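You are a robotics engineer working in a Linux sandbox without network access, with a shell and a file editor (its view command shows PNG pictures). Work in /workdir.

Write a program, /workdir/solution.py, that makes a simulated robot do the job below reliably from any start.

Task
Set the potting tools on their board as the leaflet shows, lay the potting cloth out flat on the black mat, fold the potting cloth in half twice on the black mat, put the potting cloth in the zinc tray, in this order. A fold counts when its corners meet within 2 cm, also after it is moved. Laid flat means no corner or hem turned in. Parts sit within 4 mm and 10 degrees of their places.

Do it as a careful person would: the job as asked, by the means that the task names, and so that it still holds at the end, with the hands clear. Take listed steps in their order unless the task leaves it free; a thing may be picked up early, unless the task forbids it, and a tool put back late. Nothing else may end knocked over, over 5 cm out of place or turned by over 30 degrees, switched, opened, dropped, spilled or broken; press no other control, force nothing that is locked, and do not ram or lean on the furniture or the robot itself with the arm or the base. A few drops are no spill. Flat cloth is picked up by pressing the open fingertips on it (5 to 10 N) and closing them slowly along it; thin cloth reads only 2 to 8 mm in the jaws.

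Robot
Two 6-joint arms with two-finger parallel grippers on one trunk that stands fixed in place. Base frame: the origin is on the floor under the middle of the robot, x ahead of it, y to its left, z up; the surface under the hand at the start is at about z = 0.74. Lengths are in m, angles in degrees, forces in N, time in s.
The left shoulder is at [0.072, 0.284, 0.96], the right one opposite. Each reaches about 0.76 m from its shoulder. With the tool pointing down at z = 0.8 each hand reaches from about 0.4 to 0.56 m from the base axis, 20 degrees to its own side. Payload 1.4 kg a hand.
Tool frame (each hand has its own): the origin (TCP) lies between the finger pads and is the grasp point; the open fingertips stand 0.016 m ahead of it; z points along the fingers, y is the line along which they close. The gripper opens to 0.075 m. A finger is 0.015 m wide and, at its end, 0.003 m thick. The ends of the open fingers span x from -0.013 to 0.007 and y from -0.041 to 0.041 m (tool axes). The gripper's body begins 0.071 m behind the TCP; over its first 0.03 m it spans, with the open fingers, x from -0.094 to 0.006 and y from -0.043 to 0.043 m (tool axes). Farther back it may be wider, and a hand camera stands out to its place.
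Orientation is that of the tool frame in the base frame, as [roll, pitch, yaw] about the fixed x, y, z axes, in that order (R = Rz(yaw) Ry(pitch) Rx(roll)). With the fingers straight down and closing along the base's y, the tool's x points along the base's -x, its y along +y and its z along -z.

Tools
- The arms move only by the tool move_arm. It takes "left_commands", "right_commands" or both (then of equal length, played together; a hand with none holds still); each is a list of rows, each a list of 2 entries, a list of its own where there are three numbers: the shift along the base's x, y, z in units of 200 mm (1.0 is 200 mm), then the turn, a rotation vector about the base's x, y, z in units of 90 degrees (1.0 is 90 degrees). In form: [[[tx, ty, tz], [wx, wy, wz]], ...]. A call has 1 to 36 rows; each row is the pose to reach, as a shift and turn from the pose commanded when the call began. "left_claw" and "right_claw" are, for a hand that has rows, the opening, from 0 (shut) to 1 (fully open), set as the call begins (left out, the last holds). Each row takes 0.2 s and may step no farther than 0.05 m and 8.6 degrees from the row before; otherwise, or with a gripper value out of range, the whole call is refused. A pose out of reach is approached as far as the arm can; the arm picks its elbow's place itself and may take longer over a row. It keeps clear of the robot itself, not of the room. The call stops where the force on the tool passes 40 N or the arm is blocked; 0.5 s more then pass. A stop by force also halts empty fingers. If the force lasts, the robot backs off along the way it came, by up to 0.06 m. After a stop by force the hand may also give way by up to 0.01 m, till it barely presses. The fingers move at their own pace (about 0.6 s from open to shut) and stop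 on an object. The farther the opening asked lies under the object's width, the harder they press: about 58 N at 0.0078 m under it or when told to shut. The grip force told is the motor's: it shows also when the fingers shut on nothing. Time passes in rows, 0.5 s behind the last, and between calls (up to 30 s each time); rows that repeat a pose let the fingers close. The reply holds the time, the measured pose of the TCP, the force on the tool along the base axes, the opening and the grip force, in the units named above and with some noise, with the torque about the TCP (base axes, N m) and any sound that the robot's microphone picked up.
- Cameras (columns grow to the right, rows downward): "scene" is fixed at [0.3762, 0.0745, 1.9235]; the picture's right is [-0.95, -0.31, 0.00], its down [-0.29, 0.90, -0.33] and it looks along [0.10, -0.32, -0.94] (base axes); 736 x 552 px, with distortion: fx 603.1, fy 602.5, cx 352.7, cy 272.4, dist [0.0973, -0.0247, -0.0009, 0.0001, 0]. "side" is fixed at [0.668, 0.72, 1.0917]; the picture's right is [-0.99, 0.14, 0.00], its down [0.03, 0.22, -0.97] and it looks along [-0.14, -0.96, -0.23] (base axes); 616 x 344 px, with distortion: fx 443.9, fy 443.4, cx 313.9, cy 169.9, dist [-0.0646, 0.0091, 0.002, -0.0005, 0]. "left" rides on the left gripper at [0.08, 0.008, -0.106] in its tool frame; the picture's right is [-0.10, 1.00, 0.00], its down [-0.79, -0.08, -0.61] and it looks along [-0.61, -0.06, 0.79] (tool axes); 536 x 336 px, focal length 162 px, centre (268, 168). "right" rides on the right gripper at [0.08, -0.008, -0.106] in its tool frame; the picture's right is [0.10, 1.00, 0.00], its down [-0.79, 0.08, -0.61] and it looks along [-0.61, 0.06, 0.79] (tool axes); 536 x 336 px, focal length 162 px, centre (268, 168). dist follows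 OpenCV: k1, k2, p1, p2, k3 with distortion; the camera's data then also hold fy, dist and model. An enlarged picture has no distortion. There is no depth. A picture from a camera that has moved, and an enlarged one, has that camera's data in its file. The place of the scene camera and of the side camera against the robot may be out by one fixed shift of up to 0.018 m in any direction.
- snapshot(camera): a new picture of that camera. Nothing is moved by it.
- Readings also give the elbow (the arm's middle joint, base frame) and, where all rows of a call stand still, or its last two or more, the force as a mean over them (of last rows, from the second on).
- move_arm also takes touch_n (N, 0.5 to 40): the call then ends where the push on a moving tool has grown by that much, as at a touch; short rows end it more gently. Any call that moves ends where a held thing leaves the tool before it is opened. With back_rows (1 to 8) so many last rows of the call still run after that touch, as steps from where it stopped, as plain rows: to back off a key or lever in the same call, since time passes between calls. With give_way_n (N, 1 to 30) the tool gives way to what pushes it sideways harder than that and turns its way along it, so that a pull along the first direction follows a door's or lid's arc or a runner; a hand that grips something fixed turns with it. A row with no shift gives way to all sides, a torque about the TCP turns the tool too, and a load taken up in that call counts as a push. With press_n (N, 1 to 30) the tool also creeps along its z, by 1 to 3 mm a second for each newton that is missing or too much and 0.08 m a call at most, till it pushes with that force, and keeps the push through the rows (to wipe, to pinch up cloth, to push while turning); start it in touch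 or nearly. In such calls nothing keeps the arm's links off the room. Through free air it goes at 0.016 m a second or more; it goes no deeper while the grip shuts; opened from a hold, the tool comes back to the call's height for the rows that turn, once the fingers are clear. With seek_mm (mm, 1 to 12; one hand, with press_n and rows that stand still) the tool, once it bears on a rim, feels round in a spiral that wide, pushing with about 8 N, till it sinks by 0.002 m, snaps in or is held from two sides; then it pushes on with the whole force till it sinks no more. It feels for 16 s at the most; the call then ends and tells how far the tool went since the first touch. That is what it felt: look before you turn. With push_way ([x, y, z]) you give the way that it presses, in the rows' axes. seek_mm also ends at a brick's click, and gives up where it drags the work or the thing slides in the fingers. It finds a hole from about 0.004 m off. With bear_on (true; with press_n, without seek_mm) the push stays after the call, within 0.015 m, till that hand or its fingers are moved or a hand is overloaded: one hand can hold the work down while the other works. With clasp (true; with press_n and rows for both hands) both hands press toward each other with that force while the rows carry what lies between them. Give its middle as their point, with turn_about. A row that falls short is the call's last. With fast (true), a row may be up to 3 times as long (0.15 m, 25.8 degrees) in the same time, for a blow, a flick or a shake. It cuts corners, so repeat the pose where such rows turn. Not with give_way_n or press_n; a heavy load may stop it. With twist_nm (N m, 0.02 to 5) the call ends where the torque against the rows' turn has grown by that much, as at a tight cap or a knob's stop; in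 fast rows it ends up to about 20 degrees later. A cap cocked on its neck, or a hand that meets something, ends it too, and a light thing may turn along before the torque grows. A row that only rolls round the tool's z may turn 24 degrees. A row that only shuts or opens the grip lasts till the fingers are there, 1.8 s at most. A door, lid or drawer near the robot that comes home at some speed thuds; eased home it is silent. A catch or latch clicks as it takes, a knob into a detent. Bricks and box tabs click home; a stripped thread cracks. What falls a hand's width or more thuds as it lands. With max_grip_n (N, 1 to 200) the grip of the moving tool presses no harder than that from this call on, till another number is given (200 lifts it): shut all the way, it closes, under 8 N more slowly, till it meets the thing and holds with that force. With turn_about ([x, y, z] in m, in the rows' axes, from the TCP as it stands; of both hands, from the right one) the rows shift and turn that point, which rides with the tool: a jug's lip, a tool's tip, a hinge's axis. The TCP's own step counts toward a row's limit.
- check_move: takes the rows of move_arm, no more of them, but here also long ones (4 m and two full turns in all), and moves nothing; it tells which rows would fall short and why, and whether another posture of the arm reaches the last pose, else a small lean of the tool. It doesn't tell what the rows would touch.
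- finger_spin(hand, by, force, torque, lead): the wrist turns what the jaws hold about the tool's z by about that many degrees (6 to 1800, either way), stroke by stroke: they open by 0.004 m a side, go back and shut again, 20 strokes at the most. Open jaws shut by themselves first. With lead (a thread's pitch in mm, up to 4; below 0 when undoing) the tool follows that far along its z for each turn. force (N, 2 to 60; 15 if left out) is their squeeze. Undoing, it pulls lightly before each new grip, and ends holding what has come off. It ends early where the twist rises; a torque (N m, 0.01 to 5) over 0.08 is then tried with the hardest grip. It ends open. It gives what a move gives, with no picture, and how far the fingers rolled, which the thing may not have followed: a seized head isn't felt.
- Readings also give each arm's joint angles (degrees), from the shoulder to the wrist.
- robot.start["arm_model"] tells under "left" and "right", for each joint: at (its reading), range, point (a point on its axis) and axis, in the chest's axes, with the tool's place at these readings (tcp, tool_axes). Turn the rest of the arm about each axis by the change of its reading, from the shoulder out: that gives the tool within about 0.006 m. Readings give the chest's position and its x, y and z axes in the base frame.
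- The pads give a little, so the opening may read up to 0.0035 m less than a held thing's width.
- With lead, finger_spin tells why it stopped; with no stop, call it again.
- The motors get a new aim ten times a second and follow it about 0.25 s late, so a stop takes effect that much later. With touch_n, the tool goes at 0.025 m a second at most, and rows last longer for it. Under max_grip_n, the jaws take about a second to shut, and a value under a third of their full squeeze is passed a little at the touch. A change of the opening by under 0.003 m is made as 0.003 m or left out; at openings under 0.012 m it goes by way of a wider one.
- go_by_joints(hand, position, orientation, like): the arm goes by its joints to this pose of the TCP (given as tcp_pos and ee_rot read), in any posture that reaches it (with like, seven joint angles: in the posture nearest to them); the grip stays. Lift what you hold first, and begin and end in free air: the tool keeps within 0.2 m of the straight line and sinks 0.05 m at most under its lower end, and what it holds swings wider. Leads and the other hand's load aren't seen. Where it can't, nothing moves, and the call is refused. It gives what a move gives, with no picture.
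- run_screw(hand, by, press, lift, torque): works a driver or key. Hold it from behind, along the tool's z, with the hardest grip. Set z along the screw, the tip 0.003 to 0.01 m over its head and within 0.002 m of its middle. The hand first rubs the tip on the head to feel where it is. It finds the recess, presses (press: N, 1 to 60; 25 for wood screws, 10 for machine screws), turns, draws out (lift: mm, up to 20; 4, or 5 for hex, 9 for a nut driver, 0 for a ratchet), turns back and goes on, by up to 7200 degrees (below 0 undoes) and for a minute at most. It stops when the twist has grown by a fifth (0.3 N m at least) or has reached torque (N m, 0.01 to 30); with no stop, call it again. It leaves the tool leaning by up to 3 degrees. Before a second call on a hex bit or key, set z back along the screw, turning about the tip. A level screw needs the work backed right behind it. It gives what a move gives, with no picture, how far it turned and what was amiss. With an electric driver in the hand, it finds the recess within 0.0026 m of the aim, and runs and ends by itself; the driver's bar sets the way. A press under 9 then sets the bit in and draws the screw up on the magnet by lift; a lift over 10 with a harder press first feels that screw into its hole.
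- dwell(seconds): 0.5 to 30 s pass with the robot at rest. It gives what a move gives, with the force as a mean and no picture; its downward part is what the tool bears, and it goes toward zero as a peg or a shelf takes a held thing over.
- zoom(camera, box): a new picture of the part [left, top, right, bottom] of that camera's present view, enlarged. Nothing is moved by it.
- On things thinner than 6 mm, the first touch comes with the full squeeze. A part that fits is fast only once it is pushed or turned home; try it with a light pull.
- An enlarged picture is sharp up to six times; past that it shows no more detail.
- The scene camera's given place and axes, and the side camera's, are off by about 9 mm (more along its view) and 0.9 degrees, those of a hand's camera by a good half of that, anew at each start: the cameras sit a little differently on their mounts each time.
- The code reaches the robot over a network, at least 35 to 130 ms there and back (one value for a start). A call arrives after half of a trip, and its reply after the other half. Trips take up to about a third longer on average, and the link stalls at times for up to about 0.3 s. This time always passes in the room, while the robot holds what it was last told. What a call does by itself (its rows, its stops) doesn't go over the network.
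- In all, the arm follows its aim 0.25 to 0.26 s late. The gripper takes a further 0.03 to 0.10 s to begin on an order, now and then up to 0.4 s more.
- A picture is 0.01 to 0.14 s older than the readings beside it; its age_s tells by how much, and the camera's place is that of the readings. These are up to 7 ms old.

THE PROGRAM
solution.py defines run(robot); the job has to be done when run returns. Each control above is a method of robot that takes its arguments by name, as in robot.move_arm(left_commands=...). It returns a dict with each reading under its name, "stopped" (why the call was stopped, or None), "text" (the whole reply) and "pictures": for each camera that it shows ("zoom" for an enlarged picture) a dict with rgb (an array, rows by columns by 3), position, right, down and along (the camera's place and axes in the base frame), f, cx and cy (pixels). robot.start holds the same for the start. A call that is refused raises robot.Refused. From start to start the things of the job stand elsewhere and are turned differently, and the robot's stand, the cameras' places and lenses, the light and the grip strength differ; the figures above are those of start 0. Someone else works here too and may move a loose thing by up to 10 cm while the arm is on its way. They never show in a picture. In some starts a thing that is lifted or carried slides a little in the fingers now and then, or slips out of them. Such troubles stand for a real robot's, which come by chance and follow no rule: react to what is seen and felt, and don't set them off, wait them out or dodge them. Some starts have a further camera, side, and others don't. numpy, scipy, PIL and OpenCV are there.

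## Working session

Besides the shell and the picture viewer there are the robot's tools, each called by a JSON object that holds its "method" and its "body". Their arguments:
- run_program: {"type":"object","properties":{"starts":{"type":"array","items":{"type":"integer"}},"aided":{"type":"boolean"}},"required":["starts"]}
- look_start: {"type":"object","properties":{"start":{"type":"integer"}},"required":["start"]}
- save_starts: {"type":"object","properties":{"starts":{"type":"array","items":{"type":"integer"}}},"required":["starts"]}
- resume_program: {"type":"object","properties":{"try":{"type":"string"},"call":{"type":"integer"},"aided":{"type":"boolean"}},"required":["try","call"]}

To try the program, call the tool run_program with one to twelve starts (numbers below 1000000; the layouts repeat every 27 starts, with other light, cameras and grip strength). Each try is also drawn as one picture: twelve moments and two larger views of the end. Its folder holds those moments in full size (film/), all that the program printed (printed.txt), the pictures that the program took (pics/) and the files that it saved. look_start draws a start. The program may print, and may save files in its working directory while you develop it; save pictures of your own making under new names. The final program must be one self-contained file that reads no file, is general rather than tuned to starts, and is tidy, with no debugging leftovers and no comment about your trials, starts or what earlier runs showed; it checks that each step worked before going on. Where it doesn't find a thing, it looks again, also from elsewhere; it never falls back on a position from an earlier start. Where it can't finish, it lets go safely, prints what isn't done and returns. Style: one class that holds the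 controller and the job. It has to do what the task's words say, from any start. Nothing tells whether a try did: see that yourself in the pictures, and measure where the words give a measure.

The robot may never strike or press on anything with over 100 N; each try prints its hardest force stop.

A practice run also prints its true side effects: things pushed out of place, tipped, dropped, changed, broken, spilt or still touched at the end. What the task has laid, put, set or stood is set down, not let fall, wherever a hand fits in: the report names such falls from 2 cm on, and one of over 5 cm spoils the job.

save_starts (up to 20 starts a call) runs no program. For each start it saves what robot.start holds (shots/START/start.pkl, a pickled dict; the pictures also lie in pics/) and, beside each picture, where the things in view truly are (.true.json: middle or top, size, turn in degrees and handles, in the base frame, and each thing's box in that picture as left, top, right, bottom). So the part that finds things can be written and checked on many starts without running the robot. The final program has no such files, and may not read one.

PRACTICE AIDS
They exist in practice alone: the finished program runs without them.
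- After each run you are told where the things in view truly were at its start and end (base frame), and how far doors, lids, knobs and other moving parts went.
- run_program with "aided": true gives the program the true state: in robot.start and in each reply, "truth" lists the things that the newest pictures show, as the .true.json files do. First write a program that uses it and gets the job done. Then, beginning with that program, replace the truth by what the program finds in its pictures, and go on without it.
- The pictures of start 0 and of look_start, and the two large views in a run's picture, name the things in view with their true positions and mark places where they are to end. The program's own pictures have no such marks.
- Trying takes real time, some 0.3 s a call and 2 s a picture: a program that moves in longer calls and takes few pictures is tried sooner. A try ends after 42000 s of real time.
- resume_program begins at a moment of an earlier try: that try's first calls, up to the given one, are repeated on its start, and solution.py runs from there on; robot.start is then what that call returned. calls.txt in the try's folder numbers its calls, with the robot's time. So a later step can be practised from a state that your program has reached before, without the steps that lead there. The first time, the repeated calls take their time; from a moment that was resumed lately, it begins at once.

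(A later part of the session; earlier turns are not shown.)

```bash
cd /workdir && ls && wc -l src/*.py exp/*.py && cat mk.sh && cat exp/q2.py exp/p1.py exp/plib.py
```

```text
dev.py
exp
fm.py
fm2.py
kin0.py
mk.sh
mock.py
pics
pv.py
runs
sh.sh
shots
solution.py
src
st.py
start0
t1.py
t10.py
t11.py
t12.py
t13.py
t14.py
t15.py
t16.py
t17.py
t18.py
t19.py
t2.py
t20.py
t21.py
t22.py
t23.py
t24.py
t25.py
t26.py
t27.py
t28.py
t29.py
t3.py
t30.py
t31.py
t32.py
t33.py
t34.py
t35.py
t36.py
t37.py
t4.py
t40.py
t41.py
t42.py
t43.py
t44.py
t45.py
t46.py
t47.py
t48.py
t5.py
t50.py
t51.py
t52.py
t53.py
t6.py
t7.py
t8.py
t9.py
tmp
tools_m.py
tr.py
vl.py
vv.py
   206 src/a_geom.py
   256 src/b_vision.py
   107 src/c_body.py
   102 src/d_space.py
   189 src/e_cloth_vision.py
   275 src/f_items.py
   270 src/g_arms.py
   177 src/h_plan.py
   387 src/k_items.py
   161 src/m_room.py
   442 src/p_cloth.py
   198 src/q_fold.py
    35 exp/base.py
     8 exp/c0.py
     9 exp/c1.py
    16 exp/c2.py
    14 exp/c3.py
    26 exp/c4.py
    19 exp/c5.py
    11 exp/c6.py
    17 exp/c7.py
    26 exp/cal2.py
    16 exp/calib.py
    63 exp/clib.py
    21 exp/d1.py
    16 exp/d2.py
    21 exp/d3.py
    53 exp/devhead.py
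     9 exp/e1.py
    14 exp/e2.py
    22 exp/e3.py
    11 exp/e4.py
     7 exp/e5.py
    15 exp/fric.py
    15 exp/g2.py
    33 exp/geo.py
     9 exp/i1.py
    20 exp/i2.py
    19 exp/ilib.py
    22 exp/k1.py
    24 exp/m1.py
     6 exp/p1.py
    77 exp/plib.py
    34 exp/q1.py
     2 exp/q2.py
    29 exp/s1.py
  3509 total
#!/bin/bash
cd /workdir; cat src/[a-y]_*.py exp/devhead.py $(for n in "$@"; do echo exp/$n.py; done) > solution.py
def run(robot):
    j=restore(robot);guarded(stage_folds,j,j.cloth_in_sight());times(j)
def run(robot):
    j=PottingJob(Counted(robot));j.keep=0
    guarded(stage_items,j)
    v=guarded(j.lay_flat);checkpoint(j,'flat');times(j)
    if v: guarded(stage_folds,j,v)
    guarded(stage_end,j)
import traceback
VIEWS=[]
def tcloth(j): return j.robot.truth.get('potting cloth') if hasattr(j.robot,'truth') else None
def keepv(j,v,tag,**more):
    k='%03d_%s'%(len(VIEWS),tag);VIEWS.append(k)
    pickle.dump(dict(origin=v.origin,tones=v.tones.astype(np.float16),unk=np.packbits(v.unk),rgb=cv2.imencode('.png',v.rgb)[1],truth=tcloth(j),mat=j.mat,tmat=getattr(j.robot,'truth',{}).get('black mat'),scene=j.scene_pose,**more),open('v_%s.pkl'%k,'wb'));return k
def tshort(j):
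    t=tcloth(j)
    if not t: return ''
    C=np.array(t['own_corners']);return 'open %.2f tshort %s z %s'%(t['lies_open'],np.round(376-np.linalg.norm(C-np.roll(C,1,0),axis=1)*1e3).astype(int).tolist(),np.round(C[:,2]*1e3-742).astype(int).tolist())
def dev_smooth(j,v,s,astray):
    log('SMOOTH',keepv(j,v,'smooth'),'share %.3f flaw %.0f astray %.0f'%(v.share,s.flaw*1e3,astray*1e3),*[np.round(x*1e3).astype(int).tolist() for x in (s.missing,s.notches,s.short,s.slack[:2])],tshort(j),'t %.0f'%j.reading['clock'])
def dev_round(j,v,g):
    log('ROUND',keepv(j,v,'round',marks=[x.point for x in (g or {}).values()]),'share %.2f'%v.share,g and {h:'%.1f'%x.corner.own for h,x in g.items()},tshort(j),'t %.0f n %d'%(j.reading['clock'],j.robot.n))
def dev_near(j,near,view,point): keepv(j,near,'near',point=point)
def dev_hang(j): pass
def dev_laid(j):
    j.robot.snapshot(camera='left');log('   laid',pairs(j))
def pairs(j):
    t=tcloth(j)
    if not t: return ''
    C=np.array(t['own_corners']);return {'%d%d'%(a,b):np.round((C[b]-C[a])*1e3).astype(int).tolist() for a,b in itertools.combinations(range(4),2) if norm(C[a]-C[b])<.12}
def dev_follow(j,plans):
    h=list(plans)[0];P=plans[h];k=len(P)//2
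    j.follow({h:P[:k]},.025,free=False);sidepic(j,'tow',j.tip(h),.16);frame(j.picture('scene',box_round(moved_camera(j.scene,j.scene_pose),box_corners(j.tip(h),.2),0)).rgb[::2,::2],'tow');dev_laid(j);j.follow({h:P[k:]},.025,free=False);dev_laid(j)
def dev_place(j,p): j.flat_truth=true_corners(j).copy();log('   fold: grip %d mid %s way %d %s'%(np.degrees(heading(p.grip.u)),p.middle,np.degrees(heading(p.way)),np.round(p.parts,1)),'tilt',[round(np.degrees(np.arcsin(abs(p.plans[h][-1][2,1])))) for h in HANDS])
def dev_ridge(j,view,place,shifts):
    ref=keepv(j,view,'ref');C0=np.array(j.flat_truth);g=place.grip
    for h in HANDS:
        p=g.middle+SIDE[h]*g.reach*g.u;v=j.look_at_cloth(h,p,.2)
        if v: keepv(j,v,'lift',hand=h,T=j.where(h),ref=ref,point=p,way=place.way,shift=shifts[h],u=g.u)
    log('   hems moved',np.round((true_corners(j)-C0)[:,:2]@place.way*1e3))
def folded_view(j,tag,near=None):
    j.park();j.track_furniture(j.picture('scene'));v=j.look_at_cloth('scene',near);w=j.look_at_cloth('scene',v.middle,.24 if v.share>.35 else .16)
    log('FOLD',keepv(j,w,tag),'share %.3f'%w.share,pairs(j),'top',tcloth(j)['top_z'],'t %.0f n %d'%(j.reading['clock'],j.robot.n));return w
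def offset(j): return j.mat[:2,3]-np.array(j.robot.truth['black mat']['top'][:2]) if 'black mat' in j.robot.truth else np.zeros(2)
def tpose(j,n):
    t=j.robot.truth.get(n);return t and (np.round(np.array(t['centre'][:2])*1e3).tolist(),t['yaw'])
def guarded(f,*a):
    try: return f(*a)
    except Exception: log('CRASH',traceback.format_exc()[-900:])
def stage_items(j):
    j.park(); j.survey(); m=j.calibrate(); log('calib %.1f'%m.max())
    j.review();log('BOARD',tpose(j,'tool board'));j.clear_board();log('BOARD',tpose(j,'tool board'),'intr %.3f'%j.intrusion(j.board,BOARD_HALF),j.strayed('board'))
    log('TOOLS',j.set_tools(),'t %.0f'%j.reading['clock'])
    for it in KIT: log('END',it.name,dev_seat(j,it))
    log('TRAY',tpose(j,'zinc tray'));j.clear_tray();log('TRAY',tpose(j,'zinc tray'),'intr %.3f'%j.intrusion(j.tray,TRAY_HALF),j.strayed('tray'));checkpoint(j,'items');times(j)
def rot(v,a): return direction(heading(v)+a)
def stage_folds(j,v):
    for k in range(2):
        p=j.fold(v,j.first_folds(v))
        if p: break
        v,ok=j.smooth(j.cloth_in_sight())
    if not p: return
    v=folded_view(j,'fold1');j.closed=p.way;sidepic(j,'strip',np.r_[v.middle,MAT_Z],.15);checkpoint(j,'fold1');stage_turn(j,v)
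def stage_turn(j,v):
    for k in range(2):
        r=j.arrange_strip(j.closed)
        if not r: return
        v,st=r;j.closed=st.facing;checkpoint(j,'turned')
        p=j.fold(v,j.second_folds(v,st))
        if p: break
    if not p: return
    v=folded_view(j,'fold2');j.way=p.way;sidepic(j,'pack',np.r_[v.middle,MAT_Z],.12);checkpoint(j,'fold2');stage_tow(j,v)
def stage_tow(j,v,**o):
    for k in range(3):
        P=oblong(v,j.way);j.way=P.facing;j.closed=across(j.way)*np.sign(across(j.way)@j.closed);sw=wrap(heading(j.tray[:2,3]-P.middle)-heading(j.closed+j.way))
        if abs(sw)<.3: break
        for sw in np.clip(sw,-1.6,1.6)*np.array([1,.6,.3]):
            if j.draw_cloth(P.middle,np.zeros(2),sw,.06): break
        j.closed,j.way=rot(j.closed,sw),rot(j.way,sw);v=folded_view(j,'slid')
    j.tow(P,j.closed,**o);v=j.settle_in_tray();log('IN TRAY',bool(v));sidepic(j,'end',j.tray[:3,3],.15)
def dev_strip(j,v,s,flaw,here,best): log('STRIP',keepv(j,v,'strip'),'share %.3f flaw %.0f'%(v.share,flaw*1e3),*[np.round(x*1e3).astype(int).tolist() for x in (s.sides,s.ragged,s.skew)],'facing %d here %.1f/%.1f best %.1f/%.1f swing %d by %s'%(np.degrees(heading(s.facing)),here.cost,here.grip,best.cost,best.grip,np.degrees(best.swing),best.middle-s.middle),pairs(j))
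def dev_tray(j,v,m): log('TRAYED',keepv(j,v,'tray'),'share %.3f margin %.0f'%(v.share,m*1e3),pairs(j),'t %.0f n %d'%(j.reading['clock'],j.robot.n))
def stage_end(j):
    log('RETURN',j.return_furniture(),tpose(j,'tool board'),tpose(j,'zinc tray'))
    j.park();j.picture('scene');log('END',[dev_seat(j,it)[5:] for it in KIT]);times(j)
```

```bash
cd /workdir && cat src/q_fold.py
```

```text
    # ------------------------------------------------------------ folding

    def footprint_costs(self, ground, middles, u, half):
        """How unfit the mat is for a rectangle of cloth at these middles, with its first half size along u."""
        shape = box_grid((0, 0), half, 0.02)[:, :2] @ np.array([u, across(u)])
        return map_value(ground, ground.cost, np.asarray(middles)[..., None, :] + shape).mean(-1)

    def crease_grips(self, view, corners, sides):
        """The ways for two hands to pinch a crease that runs from the middle of one of these sides to the opposite one."""
        halves, grips = (corners + np.roll(corners, -1, 0)) / 2, []
        for k in sides:
            u = unit(halves[k] - halves[k - 2])
            left, right = inset_point(view, halves[k], -u, HEM_INSET), inset_point(view, halves[k - 2], u, HEM_INSET)
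            poses, cost = self.pinch_pair({"left": left, "right": right}, heading(across(u)), FOLD_GAP)
            grips.append(NS(u=u, middle=(left + right) / 2, reach=norm(left - right) / 2, poses=poses, cost=cost))
        return [grip for grip in grips if grip.cost < 50]

    def fold_places(self, grips, sequel):
        """Where cloth that hangs from its crease may be laid, best first; sequel(way) rates the way that the crease comes to face."""
        ground, middles, places = self.ground_costs(), box_grid(self.mat[:2, 3], (0.14, 0.14), 0.014)[:, :2], []
        for grip, side in itertools.product(grips, (1, -1)):
            way = side * across(grip.u)
            cost = (grip.cost + sequel(way) + 8 * self.footprint_costs(ground, middles, grip.u, (grip.reach + HEM_INSET + 0.01, HALF_SIDE / 2 + 0.015))
                    + 0.1 * map_value(ground, ground.cost, middles - way * (HALF_SIDE / 2 + FOLD_DRAG)) + np.linalg.norm(middles - grip.middle, axis=1))
            for h in HANDS:
                end = middles + SIDE[h] * grip.u * grip.reach + way * (HALF_SIDE / 2 - RIDGE)
                last, first = (np.linalg.norm(p - SHOULDER[h][:2], axis=1) for p in (end, end - way * (HALF_SIDE + FOLD_DRAG)))
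                cost = cost + (8 * np.maximum(last - 0.5, 0) + 8 * np.maximum(first - 0.6, 0) + 8 * np.maximum(0.26 - np.minimum(last, first), 0)
                               + 15 * np.maximum(0.06 - map_value(ground, ground.room, end), 0))
            places += [NS(cost=float(cost[k]), grip=grip, way=way, middle=middles[k]) for k in np.argsort(cost)[[0, 8, 30, 80]]]
        return sorted(places, key=lambda place: place.cost)

    def plan_folds(self, grips, tilt, sequel):
        """Ways to lift the cloth by its crease and lay it down, the fingers at last tilted toward it; best first."""
        found = []
        for place in self.fold_places(grips, sequel):
            grip = place.grip
            lay = self.lay_route(place.middle + place.way * (HALF_SIDE / 2 - RIDGE), place.way, HALF_SIDE, FOLD_DRAG)
            route = np.array([lift_to(grip.middle, lay[0][2]), *lay[:-1], lay[-1] + 0.005 * tilt * UP])
            tilts = [np.eye(3)] * (len(route) - 2) + [turn(tilt * lift_to(across(place.way), 0.0))] * 2
            place.plans, effort = self.plan_routes(grip.poses, {h: route + lift_to(SIDE[h] * grip.reach * grip.u, 0.0) for h in HANDS},
                                                   {h: [R @ grip.poses[h][:3, :3] for R in tilts] for h in HANDS}, creased=True)
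            place.parts = (grip.cost, place.cost, effort)  # DEV
            place.cost += 0.2 * effort
            found += [place] if effort < 50 else []
            if len(found) == 6:
                break
        return sorted(found, key=lambda place: place.cost)

    def to_tray(self):
        return unit(self.tray[:2, 3] - self.mat[:2, 3])

    def first_folds(self, view):
        return self.plan_folds(self.crease_grips(view, squareness(view).corners, range(4)), FOLD_TILT, lambda way: -0.2 * way @ self.to_tray())

    def second_folds(self, view, strip):
        return self.plan_folds(self.crease_grips(view, strip.corners, (0, 2)), 0.0, lambda way: -0.3 * unit(way + strip.facing) @ self.to_tray())

    def strip_places(self, strip):
        """The strip's present place and the best place on the mat for its second fold, each with its cost."""
        ground, middles = self.ground_costs(), np.vstack([strip.middle, box_grid(self.mat[:2, 3], (0.14, 0.14), 0.014)[:, :2]])
        reach, places = np.max([np.linalg.norm(middles - SHOULDER[h][:2], axis=1) for h in HANDS], 0), []
        for swing in np.radians(np.roll(np.arange(-120, 121, 10), -12)):
            facing = direction(heading(strip.facing) + swing)
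            cost = (6 * self.footprint_costs(ground, middles, facing, (HALF_SIDE / 2 + 0.01, HALF_SIDE + 0.01)) + 0.25 * abs(swing)
                    + 2 * np.linalg.norm(middles - strip.middle, axis=1) - 0.3 * facing @ self.to_tray() + 5 * np.maximum(reach - 0.46, 0))
            for k in [0] * (not places) + list(np.argsort(cost)[[0, 5, 15]]):
                span = (HALF_SIDE / 2 - HEM_INSET - 0.004 * bool(places)) * facing
                grip = min(self.pinch_pair({"left": middles[k] + s * span, "right": middles[k] - s * span}, heading(across(facing)), FOLD_GAP)[1] for s in (1, -1))
                places.append(NS(cost=cost[k] + grip, middle=middles[k], swing=swing, grip=grip))
        return places[0], min(places[1:], key=lambda place: place.cost)

    def steer_strip(self, strip, place):
        """Draws the strip by the corner, and in the way, that bring it nearest to a place."""
        ground, options, length = self.ground_costs(), [], across(strip.facing)
        for corner, angle, run in itertools.product(strip.corners, np.radians(range(0, 101, 20)), (0.025, 0.05, 0.09, 0.13)):
            out, aside = (u * np.sign(u @ (corner - strip.middle)) for u in (length, strip.facing))
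            point, by = corner - 0.028 * (out + aside), run * (math.cos(angle) * out + math.sin(angle) * aside)
            corners, swing = towed(strip.corners, point, by)
            lying = self.footprint_costs(ground, corners.mean(0), direction(heading(length) + swing), (HALF_SIDE, HALF_SIDE / 2))
            cramped = max(0.03 - map_value(ground, ground.room, point + by), 0) + 0.01 * map_value(ground, ground.cost, np.array([point, point + by])).sum()
            options.append((0.3 * abs(place.swing - swing) + norm(place.middle - corners.mean(0)) + 0.15 * lying + 3 * cramped + 0.1 * run, point, by, swing))
        return any(self.draw_cloth(*option[1:]) for option in sorted(options, key=lambda o: o[0])[:25])

    def arrange_strip(self, closed):
        """Turns and straightens the strip until both hands can take it across its middle; gives the view and the strip, or None."""
        for attempt in range(14):
            view = self.cloth_in_sight()
            strip = view and oblong(view, closed)
            if not strip or not 0.4 < view.share < 0.56:
                return None
            closed, short, (here, best) = strip.facing, CLOTH_SIDE - strip.sides[[0, 2]], self.strip_places(strip)
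            flaw = max(*short, *strip.ragged[[0, 2]], 0.7 * strip.skew)
            dev_strip(self, view, strip, flaw, here, best)  # DEV
            if flaw < 0.035 and (here.grip > best.grip + 1.2 or here.cost > best.cost + 0.5 + 0.15 * attempt):
                self.steer_strip(strip, best)
            elif flaw > 0.008 + 0.0004 * attempt:
                k = 2 * int(short.argmax())
                ends = sorted(((k, k + 1), (k + 1, k)), key=lambda e: (strip.corners[e[0]] - strip.corners[e[1]]) @ (strip.middle - best.middle))
                any(self.draw_cloth(strip.corners[i] + 0.04 * unit(strip.middle - strip.corners[i]) + 0.01 * unit(strip.corners[3 - i] - strip.corners[i]),
                                    (0.015 + flaw) * unit(strip.corners[i] - strip.corners[other])) for i, other in ends)
            else:
                return view, strip
        return None

    def fold(self, view, places):
        """Pinches the crease with both hands, lifts the cloth and lays it at the first passable place; gives that place, or None."""
        for place in places:
            poses = place.grip.poses
            for hand, T in poses.items():
                if norm(self.where(hand) - shifted(T, 0.06 * UP)) > 0.1:
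                    self.travel(hand, shifted(T, 0.06 * UP), FOLD_GAP, still=2)
            if self.passable({h: [T, *place.plans[h]] for h, T in poses.items()}):
                break
        else:
            return None
        dev_place(self, place)  # DEV
        shifts = {h: self.cloth_shift(h, view, apply(T, FINGERTIP)[:2]) for h, T in poses.items()}
        if any(shift is None for shift in shifts.values()):
            return None
        held = self.pinch({h: shifted(T, lift_to(shifts[h], 0.0)) for h, T in poses.items()}, FOLD_GAP, 0.012, 0.003)
        dev_ridge(self, view, place, shifts)  # DEV
        if not held:
            self.let_go(HANDS, FOLD_GAP)
            return None
        self.follow(place.plans, 0.03, free=False)
        dev_laid(self)  # DEV
        self.release_crease(HANDS)
        return place

    def release_crease(self, hands):
        """Opens a little and draws the fingers back off the crease."""
        if max(self.tip(h)[2] for h in hands) > MAT_Z + 0.03:
            return self.put_down()
        self.work_jaws(hands, 0.016)
        back = {h: shifted(self.where(h), 0.004 * UP - 0.035 * self.where(h)[:3, 2]) for h in hands}
        return self.follow({h: [T, shifted(T, 0.05 * UP)] for h, T in back.items()}, 0.02, still=0)

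    # ------------------------------------------------------------ taking the folded cloth to the tray

    def plan_tow(self, point, along, by, height):
        """How one hand takes the folded cloth by its crease at a point and tows it, low, over the rim into the tray."""
        route = [lift_to(point + 0.04 * unit(by), MAT_Z + height), lift_to(point + by - 0.03 * unit(by), MAT_Z + height), lift_to(point + by, TRAY_Z + 0.009)]
        best = NS(cost=math.inf)
        for hand in HANDS:
            poses, costs = self.pinch_options(hand, point, along, TOW_GAP, 0.0, height=MAT_Z + 0.007)
            for half in np.split(np.arange(len(poses)), 2):
                k = half[costs[half].argmin()]
                if costs[k] < min(best.cost, 50):
                    plans, cost = self.plan_routes({hand: poses[k]}, {hand: route}, creased=True)
                    if cost < 50 and costs[k] + 0.2 * cost < best.cost:
                        best = NS(cost=costs[k] + 0.2 * cost, hand=hand, pose=poses[k], plans=plans)
        return best

    def tow(self, packet, closed, height=0.035, aside=0.03):
        """Tows the folded cloth, whose first crease about faces a direction, into the tray; tells whether it was held."""
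        k = int((packet.corners[1] - packet.corners[0]) @ closed > 0)
        apex, along, back = packet.corners[k], packet.corners[1 - k] - packet.corners[k], packet.corners[3 - k] - packet.corners[k]
        point = apex + unit(back) * max(norm(back) - HALF_SIDE + RIDGE - 0.008, 0.003) + aside * unit(along)
        by = self.tray[:2, 3] - packet.middle
        plan = self.plan_tow(point, heading(across(along)), by + 0.015 * unit(by), height)
        log('   tow', plan.cost, plan.cost < 50 and plan.hand, 'size', packet.sides)  # DEV
        if plan.cost >= 50:
            return False
        hand = plan.hand
        self.travel(hand, shifted(plan.pose, 0.07 * UP), TOW_GAP, still=2)
        self.follow({hand: [shifted(plan.pose, 0.035 * UP)]}, 0.02)
        self.settle(hand, shifted(plan.pose, 0.035 * UP), 0.002, 2)
        self.follow({hand: [plan.pose]}, 0.012)
        self.settle(hand, plan.pose, 0.002, 2)
        self.work_jaws([hand], 0, 2, max_grip_n=25)
        log('   tow grip', self.gap(hand))  # DEV
        if not self.holds_cloth(hand):
            self.let_go([hand], TOW_GAP)
            return False
        dev_follow(self, plan.plans)  # DEV
        self.release_crease([hand])
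        return True

    def settle_in_tray(self):
        """Slides the folded cloth off the tray's rim, square into its middle; gives the view of it once it lies inside, or None."""
        for attempt in range(4):
            self.park()
            self.track_furniture(self.picture("scene"))
            view = self.look_at_cloth("scene", self.tray[:2, 3], 0.3)
            if view is None:
                break
            margin = (TRAY_HALF - np.abs(apply(inverse(self.tray), lift_to(view.outline, TRAY_Z))[:, :2])).min()
            dev_tray(self, view, margin)  # DEV
            if margin > 0.012 - 0.002 * attempt:
                return view
            packet = oblong(view, self.tray[:2, 0])
            if attempt == 3 or norm(packet.middle - self.tray[:2, 3]) > 0.11:
                break
            swing = 0.8 * wrap(heading(self.tray[:, 0]) - heading(packet.facing))
            self.draw_cloth(packet.middle, self.tray[:2, 3] - packet.middle, swing, 0.06, TRAY_Z + 0.002)
        return None
```

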